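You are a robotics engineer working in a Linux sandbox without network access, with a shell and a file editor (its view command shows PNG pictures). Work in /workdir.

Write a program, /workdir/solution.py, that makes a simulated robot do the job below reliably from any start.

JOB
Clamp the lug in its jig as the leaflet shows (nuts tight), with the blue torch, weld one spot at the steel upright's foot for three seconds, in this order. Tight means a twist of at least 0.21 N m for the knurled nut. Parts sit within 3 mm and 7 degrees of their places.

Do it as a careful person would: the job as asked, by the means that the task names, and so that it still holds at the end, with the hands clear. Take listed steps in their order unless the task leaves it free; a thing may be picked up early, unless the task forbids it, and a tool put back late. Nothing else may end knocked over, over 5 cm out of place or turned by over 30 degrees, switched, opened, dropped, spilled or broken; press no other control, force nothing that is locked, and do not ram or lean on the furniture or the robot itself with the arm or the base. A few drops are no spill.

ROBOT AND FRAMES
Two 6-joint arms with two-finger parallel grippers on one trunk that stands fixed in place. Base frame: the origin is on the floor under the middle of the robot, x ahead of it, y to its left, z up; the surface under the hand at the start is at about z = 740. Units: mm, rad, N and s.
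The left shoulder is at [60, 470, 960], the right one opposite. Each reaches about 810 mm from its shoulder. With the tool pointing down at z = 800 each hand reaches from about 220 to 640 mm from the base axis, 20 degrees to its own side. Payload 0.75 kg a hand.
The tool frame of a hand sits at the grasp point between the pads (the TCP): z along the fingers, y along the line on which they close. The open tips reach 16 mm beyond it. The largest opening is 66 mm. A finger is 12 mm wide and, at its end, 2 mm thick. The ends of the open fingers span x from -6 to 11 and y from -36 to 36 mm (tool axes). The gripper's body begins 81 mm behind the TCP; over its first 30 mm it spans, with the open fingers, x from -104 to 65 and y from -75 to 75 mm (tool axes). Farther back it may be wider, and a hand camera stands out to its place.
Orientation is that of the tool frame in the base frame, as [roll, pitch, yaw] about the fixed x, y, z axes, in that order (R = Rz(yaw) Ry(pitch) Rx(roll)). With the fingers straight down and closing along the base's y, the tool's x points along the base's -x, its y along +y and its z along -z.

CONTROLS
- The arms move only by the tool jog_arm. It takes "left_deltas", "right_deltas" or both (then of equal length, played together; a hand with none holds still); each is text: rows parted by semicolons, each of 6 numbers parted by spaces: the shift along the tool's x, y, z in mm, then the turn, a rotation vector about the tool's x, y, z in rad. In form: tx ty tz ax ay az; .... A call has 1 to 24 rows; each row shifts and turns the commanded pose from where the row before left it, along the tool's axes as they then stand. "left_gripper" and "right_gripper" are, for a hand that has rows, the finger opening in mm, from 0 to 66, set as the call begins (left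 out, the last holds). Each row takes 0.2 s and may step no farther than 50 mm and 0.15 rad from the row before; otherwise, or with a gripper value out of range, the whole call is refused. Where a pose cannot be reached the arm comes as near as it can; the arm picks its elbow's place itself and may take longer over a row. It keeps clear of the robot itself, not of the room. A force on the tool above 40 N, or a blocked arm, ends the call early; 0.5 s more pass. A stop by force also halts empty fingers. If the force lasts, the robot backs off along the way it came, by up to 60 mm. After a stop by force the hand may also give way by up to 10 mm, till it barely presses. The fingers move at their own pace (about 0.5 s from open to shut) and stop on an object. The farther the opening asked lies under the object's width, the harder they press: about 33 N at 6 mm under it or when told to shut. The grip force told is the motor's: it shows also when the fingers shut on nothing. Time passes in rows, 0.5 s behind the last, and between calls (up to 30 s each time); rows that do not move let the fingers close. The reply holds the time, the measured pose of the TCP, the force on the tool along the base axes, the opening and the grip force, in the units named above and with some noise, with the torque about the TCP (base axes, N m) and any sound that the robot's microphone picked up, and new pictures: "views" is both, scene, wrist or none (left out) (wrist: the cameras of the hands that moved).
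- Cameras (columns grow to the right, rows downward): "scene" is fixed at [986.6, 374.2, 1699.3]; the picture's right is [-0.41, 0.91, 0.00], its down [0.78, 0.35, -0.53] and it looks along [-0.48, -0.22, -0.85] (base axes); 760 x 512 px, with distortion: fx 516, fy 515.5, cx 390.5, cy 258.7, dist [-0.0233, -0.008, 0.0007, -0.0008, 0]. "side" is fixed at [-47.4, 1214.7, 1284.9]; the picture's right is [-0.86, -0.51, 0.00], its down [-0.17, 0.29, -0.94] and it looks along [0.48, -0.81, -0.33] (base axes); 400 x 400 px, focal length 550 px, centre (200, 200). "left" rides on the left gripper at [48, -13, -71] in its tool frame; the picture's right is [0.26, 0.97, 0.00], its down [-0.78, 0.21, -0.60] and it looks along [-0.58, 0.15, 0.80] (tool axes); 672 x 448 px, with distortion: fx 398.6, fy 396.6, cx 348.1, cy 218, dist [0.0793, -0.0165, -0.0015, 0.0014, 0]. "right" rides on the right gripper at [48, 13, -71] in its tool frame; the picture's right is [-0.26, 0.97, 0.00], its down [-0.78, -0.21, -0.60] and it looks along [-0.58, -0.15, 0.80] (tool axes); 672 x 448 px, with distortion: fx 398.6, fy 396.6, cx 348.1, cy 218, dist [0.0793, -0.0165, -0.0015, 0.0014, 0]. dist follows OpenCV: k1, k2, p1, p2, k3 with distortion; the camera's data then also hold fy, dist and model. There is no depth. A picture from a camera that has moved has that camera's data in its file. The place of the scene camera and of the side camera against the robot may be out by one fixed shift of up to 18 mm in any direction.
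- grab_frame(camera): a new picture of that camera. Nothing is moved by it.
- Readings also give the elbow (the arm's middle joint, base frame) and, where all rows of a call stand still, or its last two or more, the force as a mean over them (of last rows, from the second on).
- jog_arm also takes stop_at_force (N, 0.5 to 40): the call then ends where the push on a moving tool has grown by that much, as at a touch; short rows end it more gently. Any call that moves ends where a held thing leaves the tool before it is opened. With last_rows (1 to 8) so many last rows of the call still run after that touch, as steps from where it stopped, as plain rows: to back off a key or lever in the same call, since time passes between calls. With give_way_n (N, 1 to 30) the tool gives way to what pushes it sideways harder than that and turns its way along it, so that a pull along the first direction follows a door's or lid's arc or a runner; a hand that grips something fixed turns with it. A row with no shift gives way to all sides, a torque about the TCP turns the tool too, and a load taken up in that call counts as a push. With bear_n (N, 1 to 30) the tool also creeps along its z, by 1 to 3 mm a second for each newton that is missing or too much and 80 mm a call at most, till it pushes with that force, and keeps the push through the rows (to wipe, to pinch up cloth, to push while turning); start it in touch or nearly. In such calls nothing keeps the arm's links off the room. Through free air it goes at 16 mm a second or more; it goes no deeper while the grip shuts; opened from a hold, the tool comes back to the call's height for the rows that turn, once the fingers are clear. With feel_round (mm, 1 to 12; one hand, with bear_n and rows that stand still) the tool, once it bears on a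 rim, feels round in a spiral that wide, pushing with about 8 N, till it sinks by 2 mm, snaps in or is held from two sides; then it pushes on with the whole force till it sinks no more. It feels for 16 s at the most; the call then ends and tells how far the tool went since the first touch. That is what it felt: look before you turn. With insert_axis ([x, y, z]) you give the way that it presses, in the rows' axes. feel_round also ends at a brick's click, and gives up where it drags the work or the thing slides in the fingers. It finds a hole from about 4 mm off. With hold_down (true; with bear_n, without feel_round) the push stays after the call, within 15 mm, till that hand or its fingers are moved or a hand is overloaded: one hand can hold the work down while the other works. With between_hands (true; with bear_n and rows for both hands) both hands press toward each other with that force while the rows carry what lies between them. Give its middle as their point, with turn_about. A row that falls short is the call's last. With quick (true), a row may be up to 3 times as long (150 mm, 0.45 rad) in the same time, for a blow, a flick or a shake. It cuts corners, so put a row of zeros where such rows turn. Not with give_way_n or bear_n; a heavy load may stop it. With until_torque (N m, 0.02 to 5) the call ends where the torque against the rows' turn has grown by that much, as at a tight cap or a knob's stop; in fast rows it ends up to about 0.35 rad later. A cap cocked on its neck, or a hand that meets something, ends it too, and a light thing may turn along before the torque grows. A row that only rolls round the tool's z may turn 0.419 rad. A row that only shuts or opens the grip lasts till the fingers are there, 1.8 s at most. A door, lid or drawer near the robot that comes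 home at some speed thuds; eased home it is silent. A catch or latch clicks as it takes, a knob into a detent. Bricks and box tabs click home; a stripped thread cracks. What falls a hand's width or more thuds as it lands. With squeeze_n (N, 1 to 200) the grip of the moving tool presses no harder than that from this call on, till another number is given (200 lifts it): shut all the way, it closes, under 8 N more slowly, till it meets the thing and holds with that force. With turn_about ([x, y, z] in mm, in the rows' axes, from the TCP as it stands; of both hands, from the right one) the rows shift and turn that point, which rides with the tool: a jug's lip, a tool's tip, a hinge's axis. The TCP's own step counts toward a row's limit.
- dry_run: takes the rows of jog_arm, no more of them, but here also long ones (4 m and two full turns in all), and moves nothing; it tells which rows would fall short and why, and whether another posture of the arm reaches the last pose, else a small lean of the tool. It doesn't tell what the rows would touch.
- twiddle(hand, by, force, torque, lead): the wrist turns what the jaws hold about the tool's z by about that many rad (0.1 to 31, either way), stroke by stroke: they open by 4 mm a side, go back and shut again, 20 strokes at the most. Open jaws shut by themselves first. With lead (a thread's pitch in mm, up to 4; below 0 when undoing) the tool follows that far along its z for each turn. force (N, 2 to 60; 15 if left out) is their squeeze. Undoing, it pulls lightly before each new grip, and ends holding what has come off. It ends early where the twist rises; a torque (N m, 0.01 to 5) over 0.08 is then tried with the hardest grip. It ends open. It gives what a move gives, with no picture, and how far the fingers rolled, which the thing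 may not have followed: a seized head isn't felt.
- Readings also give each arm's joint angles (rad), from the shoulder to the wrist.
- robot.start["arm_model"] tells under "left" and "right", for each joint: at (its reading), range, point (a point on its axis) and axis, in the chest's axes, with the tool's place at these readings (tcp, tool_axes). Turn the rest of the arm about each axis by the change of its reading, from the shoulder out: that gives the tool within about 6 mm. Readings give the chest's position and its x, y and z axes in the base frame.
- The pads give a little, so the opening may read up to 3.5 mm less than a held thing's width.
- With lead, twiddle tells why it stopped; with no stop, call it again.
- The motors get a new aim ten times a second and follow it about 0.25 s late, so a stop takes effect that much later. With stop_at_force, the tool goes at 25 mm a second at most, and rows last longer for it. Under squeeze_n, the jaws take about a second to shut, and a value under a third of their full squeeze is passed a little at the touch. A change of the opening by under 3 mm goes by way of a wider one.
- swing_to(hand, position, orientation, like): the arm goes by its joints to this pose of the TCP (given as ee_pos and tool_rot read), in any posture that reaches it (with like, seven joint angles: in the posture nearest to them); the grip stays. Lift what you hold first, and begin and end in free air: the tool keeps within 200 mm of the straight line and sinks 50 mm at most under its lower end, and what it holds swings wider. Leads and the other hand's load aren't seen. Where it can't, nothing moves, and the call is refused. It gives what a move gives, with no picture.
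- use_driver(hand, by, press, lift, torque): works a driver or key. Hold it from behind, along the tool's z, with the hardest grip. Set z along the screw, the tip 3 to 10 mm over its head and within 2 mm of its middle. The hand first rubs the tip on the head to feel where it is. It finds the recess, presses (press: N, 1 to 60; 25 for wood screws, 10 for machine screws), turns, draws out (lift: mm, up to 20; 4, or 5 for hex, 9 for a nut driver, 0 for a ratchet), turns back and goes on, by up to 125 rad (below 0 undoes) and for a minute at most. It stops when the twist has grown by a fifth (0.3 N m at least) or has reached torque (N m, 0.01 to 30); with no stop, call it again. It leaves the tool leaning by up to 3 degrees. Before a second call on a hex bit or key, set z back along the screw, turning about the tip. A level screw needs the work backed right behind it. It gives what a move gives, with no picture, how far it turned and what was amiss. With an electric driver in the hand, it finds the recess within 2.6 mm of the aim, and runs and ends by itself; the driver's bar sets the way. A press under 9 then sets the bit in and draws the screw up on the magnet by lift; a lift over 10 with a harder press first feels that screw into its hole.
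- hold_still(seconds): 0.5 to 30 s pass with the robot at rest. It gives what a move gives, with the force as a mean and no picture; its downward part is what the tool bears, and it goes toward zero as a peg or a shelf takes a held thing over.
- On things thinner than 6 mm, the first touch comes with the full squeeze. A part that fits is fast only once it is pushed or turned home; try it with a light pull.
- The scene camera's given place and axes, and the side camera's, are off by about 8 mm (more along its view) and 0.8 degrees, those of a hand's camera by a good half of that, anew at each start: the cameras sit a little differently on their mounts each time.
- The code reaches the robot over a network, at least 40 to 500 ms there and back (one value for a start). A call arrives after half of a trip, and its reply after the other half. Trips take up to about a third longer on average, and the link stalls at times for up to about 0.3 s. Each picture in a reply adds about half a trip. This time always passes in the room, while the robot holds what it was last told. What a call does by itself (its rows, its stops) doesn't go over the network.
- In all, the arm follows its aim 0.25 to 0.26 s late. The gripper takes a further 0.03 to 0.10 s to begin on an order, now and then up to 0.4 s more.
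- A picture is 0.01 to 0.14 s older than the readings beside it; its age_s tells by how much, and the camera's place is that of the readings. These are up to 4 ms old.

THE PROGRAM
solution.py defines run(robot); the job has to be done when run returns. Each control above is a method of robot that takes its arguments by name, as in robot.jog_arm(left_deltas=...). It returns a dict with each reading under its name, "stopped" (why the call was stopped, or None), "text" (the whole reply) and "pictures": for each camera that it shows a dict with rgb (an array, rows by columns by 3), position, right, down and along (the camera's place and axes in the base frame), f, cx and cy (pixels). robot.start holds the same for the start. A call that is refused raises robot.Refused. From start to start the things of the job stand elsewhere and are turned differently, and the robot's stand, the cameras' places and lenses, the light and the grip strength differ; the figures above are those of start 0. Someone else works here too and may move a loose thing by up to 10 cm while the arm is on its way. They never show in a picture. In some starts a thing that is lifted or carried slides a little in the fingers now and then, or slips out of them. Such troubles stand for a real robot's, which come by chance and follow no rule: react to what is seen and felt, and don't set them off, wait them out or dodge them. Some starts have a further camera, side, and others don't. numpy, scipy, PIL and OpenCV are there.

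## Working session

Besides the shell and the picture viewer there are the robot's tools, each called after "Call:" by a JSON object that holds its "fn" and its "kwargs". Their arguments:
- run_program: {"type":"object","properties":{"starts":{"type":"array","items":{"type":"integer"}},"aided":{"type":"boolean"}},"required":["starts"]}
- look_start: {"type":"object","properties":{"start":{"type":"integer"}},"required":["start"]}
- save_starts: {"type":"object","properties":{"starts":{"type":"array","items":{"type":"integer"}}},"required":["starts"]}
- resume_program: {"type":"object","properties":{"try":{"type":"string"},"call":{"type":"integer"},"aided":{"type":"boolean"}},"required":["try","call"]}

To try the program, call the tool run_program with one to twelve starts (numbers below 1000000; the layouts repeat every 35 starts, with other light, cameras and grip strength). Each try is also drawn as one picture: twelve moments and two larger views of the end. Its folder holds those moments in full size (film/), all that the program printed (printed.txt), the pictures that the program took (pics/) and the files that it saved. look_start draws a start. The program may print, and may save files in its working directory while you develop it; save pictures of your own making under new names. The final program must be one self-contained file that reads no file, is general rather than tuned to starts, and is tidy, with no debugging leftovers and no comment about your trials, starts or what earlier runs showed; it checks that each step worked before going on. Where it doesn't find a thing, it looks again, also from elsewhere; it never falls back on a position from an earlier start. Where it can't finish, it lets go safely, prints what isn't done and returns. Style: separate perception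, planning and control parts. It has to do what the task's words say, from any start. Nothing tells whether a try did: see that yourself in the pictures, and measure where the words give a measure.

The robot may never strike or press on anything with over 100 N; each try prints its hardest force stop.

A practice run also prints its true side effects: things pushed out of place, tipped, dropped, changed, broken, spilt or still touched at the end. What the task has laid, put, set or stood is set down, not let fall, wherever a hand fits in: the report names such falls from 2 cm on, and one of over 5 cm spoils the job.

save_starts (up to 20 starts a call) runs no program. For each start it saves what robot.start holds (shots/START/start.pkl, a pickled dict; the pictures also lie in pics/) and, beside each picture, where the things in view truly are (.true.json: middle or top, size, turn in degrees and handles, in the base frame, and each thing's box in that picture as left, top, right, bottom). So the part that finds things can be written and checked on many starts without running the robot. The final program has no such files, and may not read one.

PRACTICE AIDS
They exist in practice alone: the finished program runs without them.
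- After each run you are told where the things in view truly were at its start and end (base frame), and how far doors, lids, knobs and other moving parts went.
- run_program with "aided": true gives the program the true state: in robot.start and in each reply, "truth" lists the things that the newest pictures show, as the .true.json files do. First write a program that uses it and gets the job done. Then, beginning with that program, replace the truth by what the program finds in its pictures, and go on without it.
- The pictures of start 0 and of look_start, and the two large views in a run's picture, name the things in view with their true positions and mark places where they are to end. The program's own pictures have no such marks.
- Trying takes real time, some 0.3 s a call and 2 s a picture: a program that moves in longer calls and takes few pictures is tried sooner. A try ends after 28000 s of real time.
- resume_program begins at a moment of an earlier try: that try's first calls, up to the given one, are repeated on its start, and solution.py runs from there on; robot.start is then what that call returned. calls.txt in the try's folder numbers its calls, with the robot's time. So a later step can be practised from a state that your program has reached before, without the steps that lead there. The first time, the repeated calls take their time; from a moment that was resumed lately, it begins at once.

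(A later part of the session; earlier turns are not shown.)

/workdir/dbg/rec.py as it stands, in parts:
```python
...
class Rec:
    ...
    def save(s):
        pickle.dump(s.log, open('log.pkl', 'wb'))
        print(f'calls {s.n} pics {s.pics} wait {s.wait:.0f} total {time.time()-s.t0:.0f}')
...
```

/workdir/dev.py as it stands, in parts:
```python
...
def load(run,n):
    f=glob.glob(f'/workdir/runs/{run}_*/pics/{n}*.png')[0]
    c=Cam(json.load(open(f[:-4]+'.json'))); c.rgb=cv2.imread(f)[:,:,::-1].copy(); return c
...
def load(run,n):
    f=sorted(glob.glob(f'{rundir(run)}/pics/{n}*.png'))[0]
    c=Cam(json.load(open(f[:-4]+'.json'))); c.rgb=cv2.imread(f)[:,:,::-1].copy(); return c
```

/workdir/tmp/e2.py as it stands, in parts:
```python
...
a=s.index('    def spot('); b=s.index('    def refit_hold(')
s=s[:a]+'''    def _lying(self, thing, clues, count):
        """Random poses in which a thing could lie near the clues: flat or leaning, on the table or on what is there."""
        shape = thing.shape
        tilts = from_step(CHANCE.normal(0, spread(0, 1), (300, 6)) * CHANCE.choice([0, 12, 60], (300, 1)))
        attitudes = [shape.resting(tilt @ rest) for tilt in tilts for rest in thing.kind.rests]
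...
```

Call:
{"fn": "run_program", "kwargs": {"starts": [1402,1405,1408,1411,1414,1417,1420,1423,1426,1429,1432,1454]}}

```text
start 1402: the program ran to its end; ended at 2098 s after 1031 calls; force stops 0; side effects: none; picture: runs/046_start1402/film.png
truly, at the start (base frame, mm): slotted plate middle [530.0, 316.0, 764.0], turned -82.0 degrees; steel upright middle [615.0, 389.0, 785.0], turned 8.0 degrees; gusset middle [624.0, 329.0, 771.0], turned -82.0 degrees; strap clamp middle [574.0, 165.0, 746.0], turned -158.0 degrees; gusset middle [633.0, 270.0, 771.0], turned -82.0 degrees; strap clamp middle [489.0, 80.0, 746.0], turned 160.0 degrees; knurled nut middle [344.0, -206.0, 749.0], turned 81.0 degrees; knurled nut middle [298.0, -400.0, 749.0], turned 177.0 degrees; blue torch middle [465.0, -361.0, 796.0], turned -90.0 degrees; blue torch trigger middle [465.0, -360.0, 835.0], slid to -0.0 (shut 0.0, open 5.0); slotted board middle [579.0, 323.0, 750.0], turned -82.0 degrees
truly, at the end (base frame, mm): slotted plate middle [445.0, -80.0, 764.0], turned 0.0 degrees; steel upright middle [445.0, -86.0, 796.0], turned 0.0 degrees; gusset middle [420.0, -67.0, 782.0], turned 0.0 degrees; strap clamp middle [522.0, -80.0, 774.0], turned -1.0 degrees; gusset middle [470.0, -67.0, 782.0], turned 0.0 degrees; strap clamp middle [368.0, -80.0, 774.0], turned 179.0 degrees; knurled nut middle [372.0, -80.0, 789.0], turned -46.0 degrees; knurled nut middle [518.0, -80.0, 789.0], turned -69.0 degrees; blue torch middle [466.0, -362.0, 796.0], turned -90.0 degrees; blue torch trigger middle [466.0, -361.0, 835.0], slid to -0.0 (shut 0.0, open 5.0); blue torch hose middle [614.0, -515.0, 756.0]; slotted board middle [578.0, 324.0, 750.0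], turned -82.0 degrees
truly, parts that move: blue torch trigger slides from 0 (shut) to 5 (open) mm: -0 at the start, -0 to 5.1 on the way, -0 at the end; tack welder switch turns from 0 (shut) to 90 (open) degrees: 90 at the start, 90 to 90 on the way, 90 at the end
Done: seat the plate.
Done: seat the far clamp.
Done: seat the near clamp.
The nut met a twist of 0.44 N m in 4 hard strokes.
Done: tighten the far nut.
The nut met a twist of 0.47 N m in 4 hard strokes.
Done: tighten the near nut.
Done: seat the upright.
Trouble: the gusset does not show in the fingers.
Done: seat the far gusset.
Done: seat the near gusset.
Done: look the parts over.
Done: reseat the upright if it has shifted.
Done: reseat the far gusset if it has shifted.
Done: reseat the near gusset if it has shifted.
The nozzle is 13 mm from the corner.
The trigger was held for 3.3 s.
Done: weld the spot and put the torch back.

start 1405: the program ran to its end; ended at 2300 s after 987 calls; force stops 0; side effects: none; picture: runs/046_start1405/film.png
truly, at the start (base frame, mm): slotted plate middle [413.0, 324.0, 764.0], turned -53.0 degrees; steel upright middle [452.0, 430.0, 785.0], turned 37.0 degrees; gusset middle [489.0, 382.0, 771.0], turned -53.0 degrees; strap clamp middle [589.0, 70.0, 746.0], turned 167.0 degrees; gusset middle [525.0, 335.0, 771.0], turned -53.0 degrees; strap clamp middle [563.0, 178.0, 746.0], turned -144.0 degrees; knurled nut middle [336.0, -292.0, 749.0], turned -70.0 degrees; knurled nut middle [366.0, -513.0, 749.0], turned 22.0 degrees; blue torch middle [515.0, -311.0, 796.0], turned -90.0 degrees; slotted board middle [453.0, 355.0, 750.0], turned -53.0 degrees; blue torch trigger middle [515.0, -310.0, 835.0], slid to -0.0 (shut 0.0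, open 5.0)
truly, at the end (base frame, mm): slotted plate middle [495.0, -30.0, 764.0], turned 0.0 degrees; steel upright middle [496.0, -36.0, 796.0], turned -180.0 degrees; gusset middle [520.0, -17.0, 782.0], turned 1.0 degrees; strap clamp middle [418.0, -30.0, 774.0], turned 180.0 degrees; gusset middle [470.0, -17.0, 782.0], turned 1.0 degrees; strap clamp middle [572.0, -31.0, 774.0], turned 1.0 degrees; knurled nut middle [568.0, -30.0, 789.0], turned -13.0 degrees; knurled nut middle [422.0, -30.0, 789.0], turned 82.0 degrees; blue torch middle [515.0, -309.0, 796.0], turned -90.0 degrees; slotted board middle [453.0, 355.0, 750.0], turned -53.0 degrees; blue torch trigger middle [515.0, -309.0, 835.0], slid to -0.0 (shut 0.0, open 5.0); blue torch hose middle [665.0, -463.0, 756.0]
truly, parts that move: blue torch trigger slides from 0 (shut) to 5 (open) mm: -0 at the start, -0 to 5.1 on the way, -0 at the end; tack welder switch turns from 0 (shut) to 90 (open) degrees: 90 at the start, 90 to 90 on the way, 90 at the end
Done: seat the plate.
Trouble: the clamp has moved.
Done: seat the far clamp.
Done: seat the near clamp.
The nut met a twist of 0.46 N m in 4 hard strokes.
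Done: tighten the far nut.
The nut met a twist of 0.37 N m in 4 hard strokes.
Done: tighten the near nut.
Done: seat the upright.
Done: seat the far gusset.
Done: seat the near gusset.
Done: look the parts over.
Done: reseat the upright if it has shifted.
Done: reseat the far gusset if it has shifted.
Done: reseat the near gusset if it has shifted.
The nozzle is 12 mm from the corner.
The trigger was held for 3.5 s.
Done: weld the spot and put the torch back.

start 1408: the program ran to its end; ended at 2020 s after 1024 calls; force stops 0; side effects: none; picture: runs/046_start1408/film.png
truly, at the start (base frame, mm): slotted plate middle [464.0, 304.0, 764.0], turned -71.0 degrees; steel upright middle [533.0, 392.0, 785.0], turned 19.0 degrees; gusset middle [554.0, 336.0, 771.0], turned -71.0 degrees; strap clamp middle [415.0, 52.0, 746.0], turned -55.0 degrees; gusset middle [574.0, 280.0, 771.0], turned -71.0 degrees; strap clamp middle [523.0, 77.0, 746.0], turned 147.0 degrees; knurled nut middle [437.0, -316.0, 749.0], turned 94.0 degrees; knurled nut middle [342.0, -381.0, 749.0], turned 8.0 degrees; blue torch middle [465.0, -361.0, 796.0], turned -90.0 degrees; blue torch trigger middle [465.0, -360.0, 835.0], slid to -0.0 (shut 0.0, open 5.0); slotted board middle [511.0, 321.0, 750.0], turned -71.0 degrees
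truly, at the end (base frame, mm): slotted plate middle [445.0, -80.0, 764.0], turned 0.0 degrees; steel upright middle [445.0, -86.0, 796.0], turned 0.0 degrees; gusset middle [420.0, -67.0, 782.0], turned 0.0 degrees; strap clamp middle [522.0, -80.0, 774.0], turned 0.0 degrees; gusset middle [470.0, -67.0, 782.0], turned 0.0 degrees; strap clamp middle [368.0, -81.0, 774.0], turned 179.0 degrees; knurled nut middle [372.0, -80.0, 789.0], turned -166.0 degrees; knurled nut middle [518.0, -80.0, 789.0], turned 81.0 degrees; blue torch middle [465.0, -362.0, 796.0], turned -90.0 degrees; blue torch trigger middle [465.0, -361.0, 835.0], slid to -0.0 (shut 0.0, open 5.0); slotted board middle [511.0, 321.0, 750.0], turned -70.0 degrees; blue torch hose middle [613.0, -514.0, 756.0]
truly, parts that move: blue torch trigger slides from 0 (shut) to 5 (open) mm: -0 at the start, -0 to 5.1 on the way, -0 at the end; tack welder switch turns from 0 (shut) to 90 (open) degrees: 90 at the start, 90 to 90 on the way, 90 at the end
Done: seat the plate.
Done: seat the far clamp.
Done: seat the near clamp.
The nut met a twist of 0.44 N m in 4 hard strokes.
Done: tighten the far nut.
The nut met a twist of 0.39 N m in 4 hard strokes.
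Done: tighten the near nut.
Done: seat the upright.
Done: seat the far gusset.
Done: seat the near gusset.
Done: look the parts over.
Done: reseat the upright if it has shifted.
Done: reseat the far gusset if it has shifted.
Done: reseat the near gusset if it has shifted.
The nozzle is 15 mm from the corner.
The trigger was held for 3.2 s.
Done: weld the spot and put the torch back.

start 1411: the program ran to its end; ended at 2780 s after 1179 calls; force stops 0; side effects: none; picture: runs/046_start1411/film.png
truly, at the start (base frame, mm): slotted plate middle [558.0, 402.0, 764.0], turned -120.0 degrees; steel upright middle [671.0, 406.0, 785.0], turned -30.0 degrees; gusset middle [641.0, 354.0, 771.0], turned -120.0 degrees; strap clamp middle [445.0, 121.0, 746.0], turned -155.0 degrees; gusset middle [612.0, 302.0, 771.0], turned -120.0 degrees; strap clamp middle [584.0, 162.0, 746.0], turned -20.0 degrees; knurled nut middle [466.0, -220.0, 749.0], turned 81.0 degrees; knurled nut middle [384.0, -428.0, 749.0], turned 178.0 degrees; blue torch middle [515.0, -311.0, 796.0], turned -90.0 degrees; blue torch trigger middle [515.0, -310.0, 835.0], slid to -0.0 (shut 0.0, open 5.0); slotted board middle [602.0, 377.0, 750.0], turned -120.0 degrees
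truly, at the end (base frame, mm): slotted plate middle [495.0, -30.0, 764.0], turned 0.0 degrees; steel upright middle [495.0, -36.0, 796.0], turned 0.0 degrees; gusset middle [520.0, -17.0, 782.0], turned 0.0 degrees; strap clamp middle [572.0, -30.0, 774.0], turned 1.0 degrees; gusset middle [470.0, -17.0, 782.0], turned 0.0 degrees; strap clamp middle [418.0, -30.0, 774.0], turned 180.0 degrees; knurled nut middle [422.0, -30.0, 789.0], turned 90.0 degrees; knurled nut middle [568.0, -30.0, 789.0], turned 93.0 degrees; blue torch middle [515.0, -311.0, 796.0], turned -90.0 degrees; blue torch trigger middle [515.0, -310.0, 835.0], slid to -0.0 (shut 0.0, open 5.0); slotted board middle [599.0, 376.0, 750.0], turned -120.0 degrees; blue torch hose middle [667.0, -461.0, 756.0]
truly, parts that move: blue torch trigger slides from 0 (shut) to 5 (open) mm: -0 at the start, -0 to 5 on the way, -0 at the end; tack welder switch turns from 0 (shut) to 90 (open) degrees: 90 at the start, 90 to 90 on the way, 90 at the end
Trouble: the plate slipped out of the fingers.
Done: seat the plate.
Done: seat the far clamp.
Trouble: the clamp slipped out of the fingers.
Done: seat the near clamp.
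The nut met a twist of 0.37 N m in 5 hard strokes.
Done: tighten the far nut.
The nut met a twist of 0.41 N m in 4 hard strokes.
Done: tighten the near nut.
Trouble: the upright slipped out of the fingers.
Done: seat the upright.
Trouble: the gusset slipped out of the fingers.
Done: seat the far gusset.
Trouble: the gusset slipped out of the fingers.
Done: seat the near gusset.
Done: look the parts over.
Done: reseat the upright if it has shifted.
Done: reseat the far gusset if it has shifted.
Done: reseat the near gusset if it has shifted.
The nozzle is 16 mm from the corner.
The trigger was held for 3.3 s.
Done: weld the spot and put the torch back.

start 1414: the program ran to its end; ended at 2290 s after 1097 calls; force stops 0; side effects: none; picture: runs/046_start1414/film.png
truly, at the start (base frame, mm): slotted plate middle [445.0, 432.0, 764.0], turned -109.0 degrees; steel upright middle [555.0, 458.0, 785.0], turned -19.0 degrees; gusset middle [536.0, 401.0, 771.0], turned -109.0 degrees; strap clamp middle [463.0, 240.0, 746.0], turned -41.0 degrees; gusset middle [516.0, 344.0, 771.0], turned -109.0 degrees; strap clamp middle [492.0, 136.0, 746.0], turned 154.0 degrees; knurled nut middle [450.0, -121.0, 749.0], turned -2.0 degrees; knurled nut middle [453.0, -272.0, 749.0], turned 162.0 degrees; blue torch middle [565.0, -260.0, 796.0], turned -90.0 degrees; blue torch trigger middle [565.0, -260.0, 835.0], slid to -0.0 (shut 0.0, open 5.0); slotted board middle [493.0, 416.0, 750.0], turned -109.0 degrees
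truly, at the end (base frame, mm): slotted plate middle [545.0, 20.0, 764.0], turned 0.0 degrees; steel upright middle [545.0, 14.0, 796.0], turned 0.0 degrees; gusset middle [520.0, 33.0, 782.0], turned 1.0 degrees; strap clamp middle [622.0, 20.0, 774.0], turned 3.0 degrees; gusset middle [570.0, 33.0, 782.0], turned 0.0 degrees; strap clamp middle [468.0, 21.0, 774.0], turned -178.0 degrees; knurled nut middle [618.0, 20.0, 789.0], turned -59.0 degrees; knurled nut middle [472.0, 20.0, 789.0], turned -135.0 degrees; blue torch middle [565.0, -260.0, 796.0], turned -90.0 degrees; slotted board middle [491.0, 416.0, 750.0], turned -109.0 degrees; blue torch trigger middle [565.0, -259.0, 835.0], slid to -0.0 (shut 0.0, open 5.0)
truly, parts that move: blue torch trigger slides from 0 (shut) to 5 (open) mm: -0 at the start, -0 to 5.1 on the way, -0 at the end; tack welder switch turns from 0 (shut) to 90 (open) degrees: 90 at the start, 90 to 90 on the way, 90 at the end
Done: seat the plate.
Done: seat the far clamp.
Done: seat the near clamp.
The nut met a twist of 0.49 N m in 4 hard strokes.
Done: tighten the far nut.
The nut met a twist of 0.38 N m in 4 hard strokes.
Done: tighten the near nut.
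Done: seat the upright.
Done: seat the far gusset.
Done: seat the near gusset.
Done: look the parts over.
Done: reseat the upright if it has shifted.
Done: reseat the far gusset if it has shifted.
Done: reseat the near gusset if it has shifted.
The nozzle is 14 mm from the corner.
The trigger was held for 3.3 s.
Done: weld the spot and put the torch back.

start 1417: the program ran to its end; ended at 2194 s after 987 calls; force stops 0; side effects: none; picture: runs/046_start1417/film.png
truly, at the start (base frame, mm): slotted plate middle [457.0, 350.0, 764.0], turned -67.0 degrees; steel upright middle [521.0, 442.0, 785.0], turned 23.0 degrees; gusset middle [545.0, 387.0, 771.0], turned -67.0 degrees; strap clamp middle [310.0, 138.0, 746.0], turned -113.0 degrees; gusset middle [568.0, 332.0, 771.0], turned -67.0 degrees; strap clamp middle [427.0, 191.0, 746.0], turned -99.0 degrees; knurled nut middle [329.0, -168.0, 749.0], turned 115.0 degrees; knurled nut middle [342.0, -290.0, 749.0], turned -162.0 degrees; blue torch middle [465.0, -260.0, 796.0], turned -90.0 degrees; blue torch trigger middle [465.0, -260.0, 835.0], slid to -0.0 (shut 0.0, open 5.0); slotted board middle [503.0, 369.0, 750.0], turned -67.0 degrees; leaflet middle [822.0, 255.0, 873.0], turned -100.0 degrees
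truly, at the end (base frame, mm): slotted plate middle [445.0, 20.0, 764.0], turned 0.0 degrees; steel upright middle [445.0, 14.0, 796.0], turned 0.0 degrees; gusset middle [420.0, 32.0, 782.0], turned 0.0 degrees; strap clamp middle [522.0, 20.0, 774.0], turned 2.0 degrees; gusset middle [470.0, 33.0, 782.0], turned 0.0 degrees; strap clamp middle [368.0, 20.0, 774.0], turned 180.0 degrees; knurled nut middle [372.0, 20.0, 789.0], turned -155.0 degrees; knurled nut middle [518.0, 20.0, 789.0], turned -89.0 degrees; blue torch middle [466.0, -261.0, 796.0], turned -90.0 degrees; blue torch trigger middle [466.0, -260.0, 835.0], slid to -0.0 (shut 0.0, open 5.0); slotted board middle [502.0, 369.0, 750.0], turned -68.0 degrees; blue torch hose middle [615.0, -413.0, 756.0]
truly, parts that move: blue torch trigger slides from 0 (shut) to 5 (open) mm: -0 at the start, -0 to 5 on the way, -0 at the end; tack welder switch turns from 0 (shut) to 90 (open) degrees: 90 at the start, 90 to 90 on the way, 90 at the end
Done: seat the plate.
Done: seat the far clamp.
Done: seat the near clamp.
Trouble: the nut has moved.
The nut met a twist of 0.40 N m in 4 hard strokes.
Done: tighten the far nut.
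The nut met a twist of 0.31 N m in 5 hard strokes.
Done: tighten the near nut.
Done: seat the upright.
Done: seat the far gusset.
Done: seat the near gusset.
Done: look the parts over.
Done: reseat the upright if it has shifted.
Done: reseat the far gusset if it has shifted.
Done: reseat the near gusset if it has shifted.
The nozzle is 13 mm from the corner.
The trigger was held for 3.4 s.
Done: weld the spot and put the torch back.

start 1420: the program ran to its end; ended at 1922 s after 998 calls; force stops 0; side effects: none; picture: runs/046_start1420/film.png
truly, at the start (base frame, mm): slotted plate middle [440.0, 387.0, 764.0], turned -61.0 degrees; steel upright middle [493.0, 486.0, 785.0], turned 29.0 degrees; gusset middle [523.0, 434.0, 771.0], turned -61.0 degrees; strap clamp middle [297.0, 172.0, 746.0], turned -53.0 degrees; gusset middle [552.0, 382.0, 771.0], turned -61.0 degrees; strap clamp middle [543.0, 154.0, 746.0], turned -71.0 degrees; knurled nut middle [336.0, -356.0, 749.0], turned -19.0 degrees; knurled nut middle [370.0, -453.0, 749.0], turned -157.0 degrees; blue torch middle [465.0, -260.0, 796.0], turned -90.0 degrees; blue torch trigger middle [465.0, -260.0, 835.0], slid to -0.0 (shut 0.0, open 5.0)
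truly, at the end (base frame, mm): slotted plate middle [445.0, 20.0, 764.0], turned 0.0 degrees; steel upright middle [445.0, 14.0, 796.0], turned 0.0 degrees; gusset middle [470.0, 32.0, 782.0], turned 0.0 degrees; strap clamp middle [368.0, 20.0, 774.0], turned 180.0 degrees; gusset middle [421.0, 33.0, 782.0], turned 0.0 degrees; strap clamp middle [522.0, 20.0, 774.0], turned 1.0 degrees; knurled nut middle [518.0, 20.0, 789.0], turned 30.0 degrees; knurled nut middle [372.0, 20.0, 789.0], turned -118.0 degrees; blue torch middle [466.0, -262.0, 796.0], turned -90.0 degrees; blue torch trigger middle [466.0, -261.0, 835.0], slid to -0.0 (shut 0.0, open 5.0); slotted board middle [481.0, 413.0, 750.0], turned -60.0 degrees; blue torch hose middle [615.0, -414.0, 756.0]
truly, parts that move: blue torch trigger slides from 0 (shut) to 5 (open) mm: -0 at the start, -0 to 5.1 on the way, -0 at the end; tack welder switch turns from 0 (shut) to 90 (open) degrees: 90 at the start, 90 to 90 on the way, 90 at the end
Done: seat the plate.
Done: seat the far clamp.
Trouble: the clamp slipped out of the fingers.
Done: seat the near clamp.
The nut met a twist of 0.42 N m in 4 hard strokes.
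Done: tighten the far nut.
The nut met a twist of 0.52 N m in 4 hard strokes.
Done: tighten the near nut.
Done: seat the upright.
Done: seat the far gusset.
Done: seat the near gusset.
Done: look the parts over.
Done: reseat the upright if it has shifted.
Done: reseat the far gusset if it has shifted.
Done: reseat the near gusset if it has shifted.
The nozzle is 16 mm from the corner.
The trigger was held for 3.2 s.
Done: weld the spot and put the torch back.

start 1423: the program ran to its end; ended at 1939 s after 950 calls; force stops 0; side effects: none; picture: runs/046_start1423/film.png
truly, at the start (base frame, mm): slotted plate middle [365.0, 386.0, 764.0], turned -56.0 degrees; steel upright middle [411.0, 489.0, 785.0], turned 34.0 degrees; gusset middle [445.0, 440.0, 771.0], turned -56.0 degrees; strap clamp middle [392.0, 155.0, 746.0], turned 101.0 degrees; gusset middle [478.0, 390.0, 771.0], turned -56.0 degrees; strap clamp middle [582.0, 225.0, 746.0], turned -108.0 degrees; knurled nut middle [357.0, -130.0, 749.0], turned 36.0 degrees; knurled nut middle [373.0, -339.0, 749.0], turned 58.0 degrees; blue torch middle [465.0, -260.0, 796.0], turned -90.0 degrees; blue torch trigger middle [465.0, -260.0, 835.0], slid to -0.0 (shut 0.0, open 5.0); slotted board middle [407.0, 414.0, 750.0], turned -56.0 degrees; leaflet middle [770.0, 226.0, 873.0], turned -92.0 degrees
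truly, at the end (base frame, mm): slotted plate middle [445.0, 20.0, 764.0], turned 0.0 degrees; steel upright middle [445.0, 14.0, 796.0], turned -180.0 degrees; gusset middle [470.0, 33.0, 782.0], turned 1.0 degrees; strap clamp middle [522.0, 20.0, 774.0], turned 3.0 degrees; gusset middle [420.0, 33.0, 782.0], turned 1.0 degrees; strap clamp middle [368.0, 20.0, 774.0], turned 180.0 degrees; knurled nut middle [372.0, 20.0, 789.0], turned -107.0 degrees; knurled nut middle [518.0, 20.0, 789.0], turned -43.0 degrees; blue torch middle [466.0, -260.0, 796.0], turned -90.0 degrees; slotted board middle [404.0, 414.0, 750.0], turned -56.0 degrees; blue torch trigger middle [466.0, -260.0, 835.0], slid to -0.0 (shut 0.0, open 5.0); blue torch hose middle [615.0, -413.0, 756.0]
truly, parts that move: blue torch trigger slides from 0 (shut) to 5 (open) mm: -0 at the start, -0 to 5.1 on the way, -0 at the end; tack welder switch turns from 0 (shut) to 90 (open) degrees: 90 at the start, 90 to 90 on the way, 90 at the end
Done: seat the plate.
Trouble: the clamp has moved.
Done: seat the far clamp.
Trouble: the clamp slipped out of the fingers.
Done: seat the near clamp.
The nut met a twist of 0.51 N m in 4 hard strokes.
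Done: tighten the far nut.
The nut met a twist of 0.54 N m in 4 hard strokes.
Done: tighten the near nut.
Done: seat the upright.
Done: seat the far gusset.
Done: seat the near gusset.
Done: look the parts over.
Done: reseat the upright if it has shifted.
Done: reseat the far gusset if it has shifted.
Done: reseat the near gusset if it has shifted.
The nozzle is 12 mm from the corner.
The trigger was held for 3.2 s.
Done: weld the spot and put the torch back.

start 1426: the program ran to its end; ended at 2297 s after 1131 calls; force stops 0; side effects: none; picture: runs/046_start1426/film.png
truly, at the start (base frame, mm): slotted plate middle [489.0, 357.0, 764.0], turned -76.0 degrees; steel upright middle [567.0, 438.0, 785.0], turned 14.0 degrees; gusset middle [582.0, 380.0, 771.0], turned -76.0 degrees; strap clamp middle [459.0, 131.0, 746.0], turned 11.0 degrees; gusset middle [597.0, 322.0, 771.0], turned -76.0 degrees; strap clamp middle [556.0, 163.0, 746.0], turned 16.0 degrees; knurled nut middle [598.0, -232.0, 749.0], turned -66.0 degrees; knurled nut middle [412.0, -253.0, 749.0], turned -113.0 degrees; blue torch middle [515.0, -311.0, 796.0], turned -90.0 degrees; slotted board middle [538.0, 369.0, 750.0], turned -76.0 degrees
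truly, at the end (base frame, mm): slotted plate middle [495.0, -30.0, 764.0], turned 0.0 degrees; steel upright middle [495.0, -36.0, 796.0], turned 0.0 degrees; gusset middle [470.0, -17.0, 782.0], turned 0.0 degrees; strap clamp middle [572.0, -31.0, 774.0], turned 3.0 degrees; gusset middle [520.0, -17.0, 782.0], turned 0.0 degrees; strap clamp middle [418.0, -30.0, 774.0], turned 180.0 degrees; knurled nut middle [422.0, -30.0, 789.0], turned -118.0 degrees; knurled nut middle [568.0, -30.0, 789.0], turned -13.0 degrees; blue torch middle [514.0, -312.0, 796.0], turned -90.0 degrees; blue torch trigger middle [514.0, -312.0, 835.0], slid to -0.0 (shut 0.0, open 5.0); slotted board middle [538.0, 370.0, 750.0], turned -76.0 degrees; blue torch hose middle [664.0, -464.0, 756.0]
truly, parts that move: blue torch trigger slides from 0 (shut) to 5 (open) mm: -0 at the start, -0 to 5.1 on the way, -0 at the end; tack welder switch turns from 0 (shut) to 90 (open) degrees: 90 at the start, 90 to 90 on the way, 90 at the end
Done: seat the plate.
Done: seat the far clamp.
Done: seat the near clamp.
The nut met a twist of 0.35 N m in 4 hard strokes.
Done: tighten the far nut.
The nut met a twist of 0.50 N m in 4 hard strokes.
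Done: tighten the near nut.
Done: seat the upright.
Done: seat the far gusset.
Done: seat the near gusset.
Done: look the parts over.
Done: reseat the upright if it has shifted.
Done: reseat the far gusset if it has shifted.
Done: reseat the near gusset if it has shifted.
The nozzle is 13 mm from the corner.
The trigger was held for 3.4 s.
Done: weld the spot and put the torch back.

start 1429: the program ran to its end; ended at 2238 s after 1167 calls; force stops 0; side effects: none; picture: runs/046_start1429/film.png
truly, at the start (base frame, mm): slotted plate middle [506.0, 365.0, 764.0], turned -92.0 degrees; steel upright middle [603.0, 421.0, 785.0], turned -2.0 degrees; gusset middle [602.0, 361.0, 771.0], turned -92.0 degrees; strap clamp middle [400.0, 149.0, 746.0], turned -125.0 degrees; gusset middle [599.0, 301.0, 771.0], turned -92.0 degrees; strap clamp middle [540.0, 134.0, 746.0], turned -157.0 degrees; knurled nut middle [489.0, -260.0, 749.0], turned 129.0 degrees; knurled nut middle [502.0, -472.0, 749.0], turned 165.0 degrees; blue torch middle [565.0, -260.0, 796.0], turned -90.0 degrees; blue torch trigger middle [565.0, -260.0, 835.0], slid to -0.0 (shut 0.0, open 5.0); slotted board middle [556.0, 363.0, 750.0], turned -92.0 degrees
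truly, at the end (base frame, mm): slotted plate middle [545.0, 20.0, 764.0], turned 0.0 degrees; steel upright middle [545.0, 14.0, 796.0], turned 0.0 degrees; gusset middle [520.0, 33.0, 782.0], turned 1.0 degrees; strap clamp middle [622.0, 20.0, 774.0], turned 3.0 degrees; gusset middle [570.0, 33.0, 782.0], turned 0.0 degrees; strap clamp middle [468.0, 21.0, 774.0], turned 180.0 degrees; knurled nut middle [472.0, 20.0, 789.0], turned -162.0 degrees; knurled nut middle [618.0, 20.0, 789.0], turned -36.0 degrees; blue torch middle [564.0, -260.0, 796.0], turned -90.0 degrees; blue torch trigger middle [564.0, -259.0, 835.0], slid to -0.0 (shut 0.0, open 5.0); slotted board middle [554.0, 363.0, 750.0], turned -92.0 degrees
truly, parts that move: blue torch trigger slides from 0 (shut) to 5 (open) mm: -0 at the start, -0 to 5.1 on the way, -0 at the end; tack welder switch turns from 0 (shut) to 90 (open) degrees: 90 at the start, 90 to 90 on the way, 90 at the end
Done: seat the plate.
Done: seat the far clamp.
Done: seat the near clamp.
The nut met a twist of 0.36 N m in 6 hard strokes.
Done: tighten the far nut.
The nut met a twist of 0.40 N m in 4 hard strokes.
Done: tighten the near nut.
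Done: seat the upright.
Done: seat the far gusset.
Done: seat the near gusset.
Done: look the parts over.
Done: reseat the upright if it has shifted.
Done: reseat the far gusset if it has shifted.
Done: reseat the near gusset if it has shifted.
The nozzle is 11 mm from the corner.
The trigger was held for 3.4 s.
Done: weld the spot and put the torch back.

start 1432: the program ran to its end; ended at 2413 s after 1273 calls; force stops 0; side effects: none; picture: runs/046_start1432/film.png
truly, at the start (base frame, mm): slotted plate middle [520.0, 359.0, 764.0], turned -102.0 degrees; steel upright middle [626.0, 398.0, 785.0], turned -12.0 degrees; gusset middle [614.0, 339.0, 771.0], turned -102.0 degrees; strap clamp middle [497.0, 135.0, 746.0], turned -152.0 degrees; gusset middle [601.0, 280.0, 771.0], turned -102.0 degrees; strap clamp middle [685.0, 121.0, 746.0], turned 25.0 degrees; knurled nut middle [470.0, -370.0, 749.0], turned 11.0 degrees; knurled nut middle [403.0, -493.0, 749.0], turned 144.0 degrees; blue torch middle [565.0, -260.0, 796.0], turned -90.0 degrees; blue torch trigger middle [565.0, -260.0, 835.0], slid to -0.0 (shut 0.0, open 5.0); slotted board middle [569.0, 349.0, 750.0], turned -102.0 degrees
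truly, at the end (base frame, mm): slotted plate middle [545.0, 20.0, 764.0], turned 0.0 degrees; steel upright middle [545.0, 14.0, 796.0], turned 0.0 degrees; gusset middle [570.0, 33.0, 782.0], turned 0.0 degrees; strap clamp middle [622.0, 20.0, 774.0], turned 3.0 degrees; gusset middle [520.0, 33.0, 782.0], turned 0.0 degrees; strap clamp middle [468.0, 20.0, 774.0], turned -180.0 degrees; knurled nut middle [618.0, 20.0, 789.0], turned 60.0 degrees; knurled nut middle [472.0, 20.0, 789.0], turned -112.0 degrees; blue torch middle [566.0, -259.0, 796.0], turned -90.0 degrees; blue torch trigger middle [566.0, -258.0, 835.0], slid to -0.0 (shut 0.0, open 5.0); slotted board middle [572.0, 345.0, 750.0], turned -101.0 degrees
truly, parts that move: blue torch trigger slides from 0 (shut) to 5 (open) mm: -0 at the start, -0 to 5.1 on the way, -0 at the end; tack welder switch turns from 0 (shut) to 90 (open) degrees: 90 at the start, 90 to 90 on the way, 90 at the end
Done: seat the plate.
Done: seat the far clamp.
Done: seat the near clamp.
Trouble: the nut has moved.
The nut met a twist of 0.53 N m in 7 hard strokes.
Done: tighten the far nut.
The nut met a twist of 0.39 N m in 4 hard strokes.
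Done: tighten the near nut.
Done: seat the upright.
Done: seat the far gusset.
Done: seat the near gusset.
Done: look the parts over.
Done: reseat the upright if it has shifted.
Done: reseat the far gusset if it has shifted.
Done: reseat the near gusset if it has shifted.
The nozzle is 13 mm from the corner.
The trigger was held for 3.4 s.
Done: weld the spot and put the torch back.

start 1454: the program ran to its end; ended at 2074 s after 1032 calls; force stops 0; side effects: none; picture: runs/046_start1454/film.png
truly, at the start (base frame, mm): slotted plate middle [495.0, 312.0, 764.0], turned -68.0 degrees; steel upright middle [562.0, 403.0, 785.0], turned 22.0 degrees; gusset middle [584.0, 347.0, 771.0], turned -68.0 degrees; strap clamp middle [435.0, 100.0, 746.0], turned 56.0 degrees; gusset middle [607.0, 291.0, 771.0], turned -68.0 degrees; strap clamp middle [571.0, 105.0, 746.0], turned -60.0 degrees; knurled nut middle [416.0, -406.0, 749.0], turned 135.0 degrees; knurled nut middle [506.0, -590.0, 749.0], turned -157.0 degrees; blue torch middle [565.0, -361.0, 796.0], turned -90.0 degrees; blue torch trigger middle [565.0, -360.0, 835.0], slid to -0.0 (shut 0.0, open 5.0)
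truly, at the end (base frame, mm): slotted plate middle [545.0, -80.0, 764.0], turned 0.0 degrees; steel upright middle [545.0, -86.0, 796.0], turned 0.0 degrees; gusset middle [570.0, -67.0, 782.0], turned 0.0 degrees; strap clamp middle [622.0, -80.0, 774.0], turned 0.0 degrees; gusset middle [520.0, -67.0, 782.0], turned 0.0 degrees; strap clamp middle [469.0, -80.0, 774.0], turned 180.0 degrees; knurled nut middle [618.0, -80.0, 789.0], turned 6.0 degrees; knurled nut middle [472.0, -80.0, 789.0], turned 120.0 degrees; blue torch middle [566.0, -360.0, 796.0], turned -90.0 degrees; blue torch trigger middle [566.0, -359.0, 835.0], slid to -0.0 (shut 0.0, open 5.0); slotted board middle [541.0, 330.0, 750.0], turned -68.0 degrees
truly, parts that move: blue torch trigger slides from 0 (shut) to 5 (open) mm: -0 at the start, -0 to 5.1 on the way, -0 at the end; tack welder switch turns from 0 (shut) to 90 (open) degrees: 90 at the start, 90 to 90 on the way, 90 at the end
Done: seat the plate.
Done: seat the far clamp.
Done: seat the near clamp.
The nut met a twist of 0.47 N m in 4 hard strokes.
Done: tighten the far nut.
The nut met a twist of 0.47 N m in 4 hard strokes.
Done: tighten the near nut.
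Done: seat the upright.
Done: seat the far gusset.
Trouble: the gusset does not show in the fingers.
Done: seat the near gusset.
Done: look the parts over.
Done: reseat the upright if it has shifted.
Done: reseat the far gusset if it has shifted.
Done: reseat the near gusset if it has shifted.
The nozzle is 11 mm from the corner.
The trigger was held for 3.2 s.
Done: weld the spot and put the torch back.
```

```bash
cd /workdir; ls runs/046_start1402 runs/046_start1402/film; ls runs/046_start1402/pics | tail -12; tail -12 runs/046_start1402/calls.txt | cut -c1-160; f=$(ls runs/046_start1402/pics/*right*.json | tail -1); echo $f; cat $f | head -c 1500
```

```text
runs/046_start1402:
calls.txt
film
film.png
pics
printed.txt
solution.py

runs/046_start1402/film:
00_0s.png
01_96s.png
02_150s.png
03_290s.png
04_521s.png
05_722s.png
06_971s.png
07_1199s.png
08_1594s.png
09_1920s.png
10_1924s.png
11_2098s.png
986_left.json
986_left.png
987_right.json
987_right.png
991_scene.json
991_scene.png
994_left.json
994_left.png
997_scene.json
997_scene.png
999_scene.json
999_scene.png
1020 2071.2 s grab_frame
1021 2077.3 s jog_arm
1022 2080.6 s jog_arm
1023 2084.5 s jog_arm
1024 2084.8 s grab_frame
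1025 2086.4 s swing_to
1026 2088.1 s jog_arm
1027 2089.1 s swing_to
1028 2090.2 s jog_arm
1029 2092.8 s jog_arm
1030 2093.8 s jog_arm
1031 2097.8 s jog_arm
runs/046_start1402/pics/987_right.json
{"position": [280.7, -143.7, 883.5], "right": [-0.2568, 0.957, 0.135], "down": [0.4383, -0.0092, 0.8987], "along": [0.8614, 0.29, -0.4171], "f": 398.6, "cx": 348.1, "cy": 218.0, "fy": 396.6, "dist": [0.0793, -0.0165, -0.0015, 0.0014, 0], "model": "radial", "age_s": 0.093}
```

```bash
cd /workdir; cat > tmp/beads.py <<'E'
import glob,os,json,re,numpy as np,cv2
from PIL import Image,ImageDraw
J={1402:(445,-80),1405:(495,-30),1408:(445,-80),1411:(495,-30),1414:(545,20),1417:(445,20),1420:(445,20),1423:(445,20),1426:(495,-30),1429:(545,20),1432:(545,20),1454:(545,-80)}
W,H=440,300
out=Image.new('RGB',(4*W,3*H))
for k,(s,(x,y)) in enumerate(J.items()):
    d=f'runs/046_start{s}'
    f=max(glob.glob(d+'/pics/*_right.png'),key=lambda p:int(os.path.basename(p).split('_')[0]))
    c=json.load(open(f[:-4]+'.json')); v=np.array([x,y-9,775])-c['position']
    u=c['cx']+c['f']*(v@c['right'])/(v@c['along']); w=c['cy']+c['f']*(v@c['down'])/(v@c['along'])
    im=Image.open(f).convert('RGB').crop((int(u-W/2),int(w-H/2),int(u-W/2)+W,int(w-H/2)+H))
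    ImageDraw.Draw(im).text((4,4),f'{s} {os.path.basename(f)}',fill=(255,255,0))
    out.paste(im,(k%4*W,k//4*H))
out.save('tmp/a.png')
E
python3 - < tmp/beads.py; for d in runs/046_*; do cmp $d/solution.py solution.py; done; echo checked
```

```text
checked
```

View /workdir/tmp/a.png

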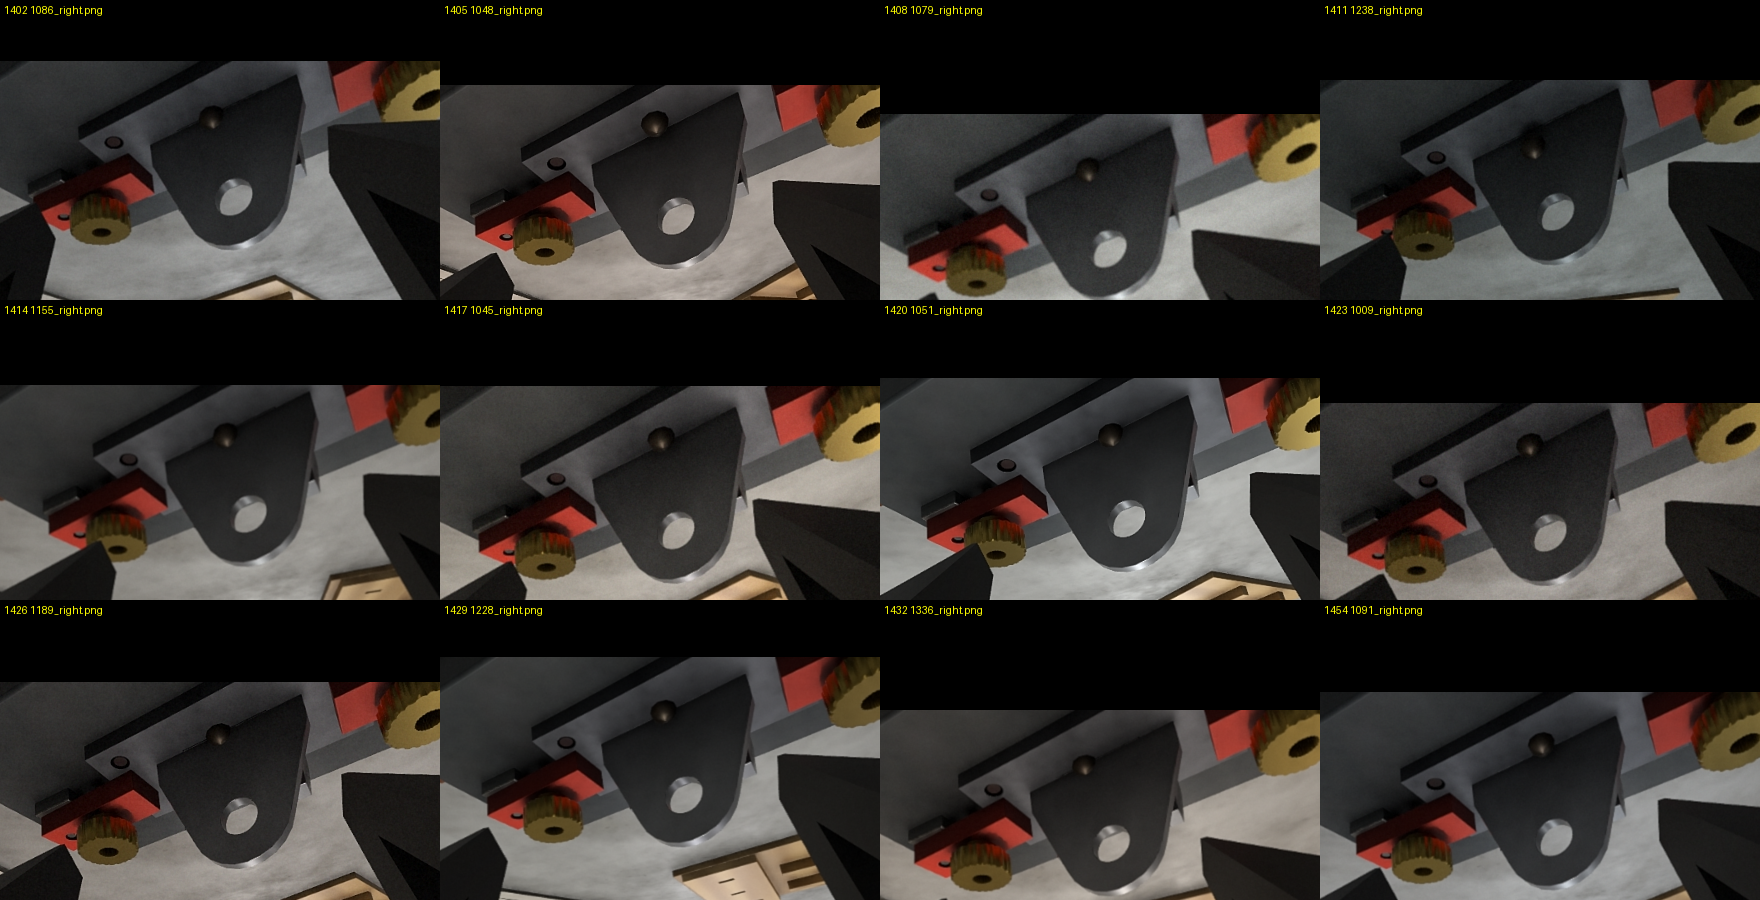

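View /workdir/runs/046_start1411/film.png

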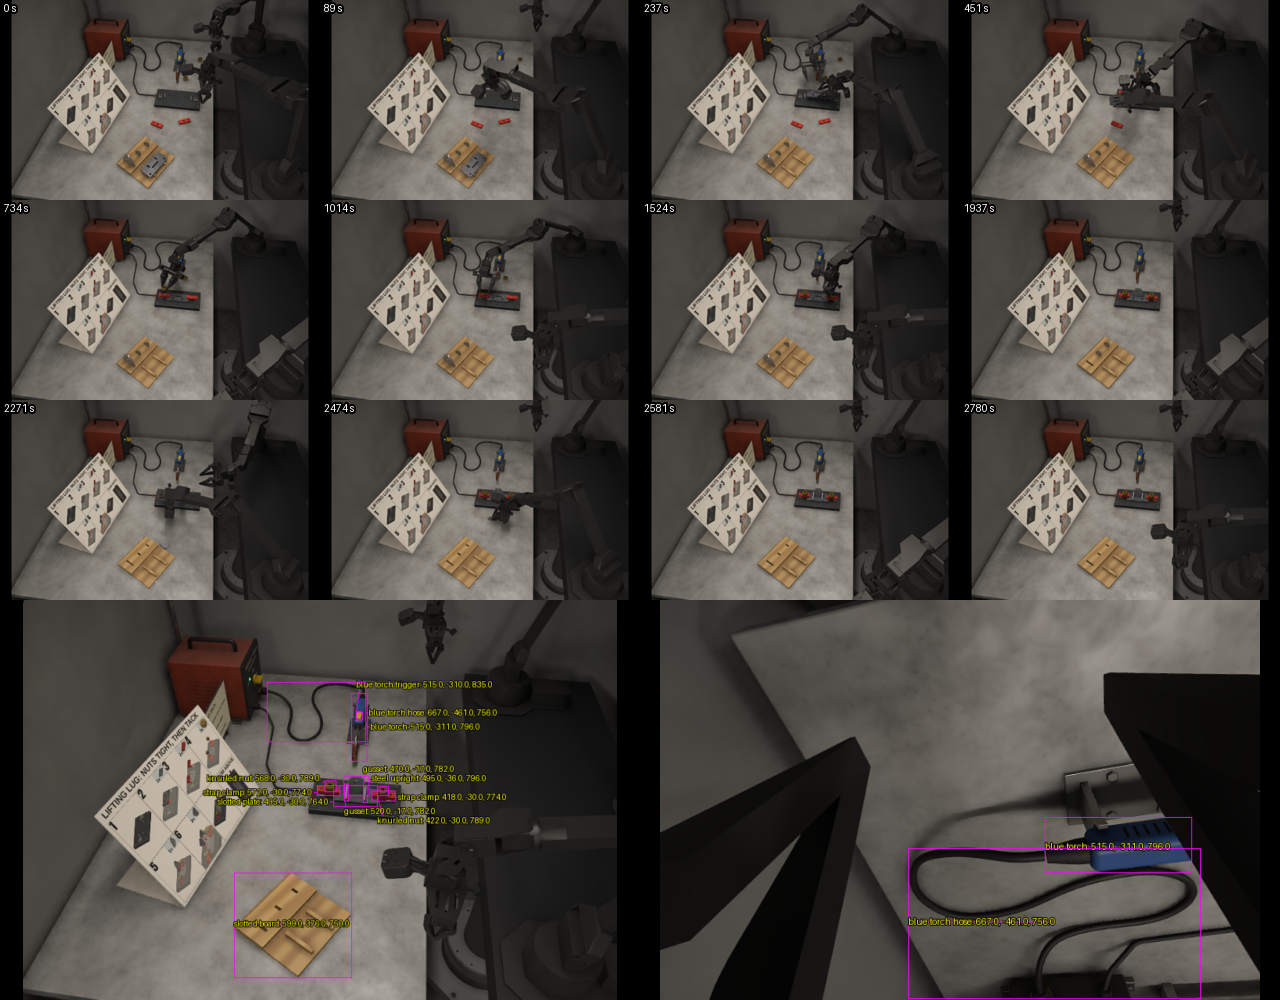

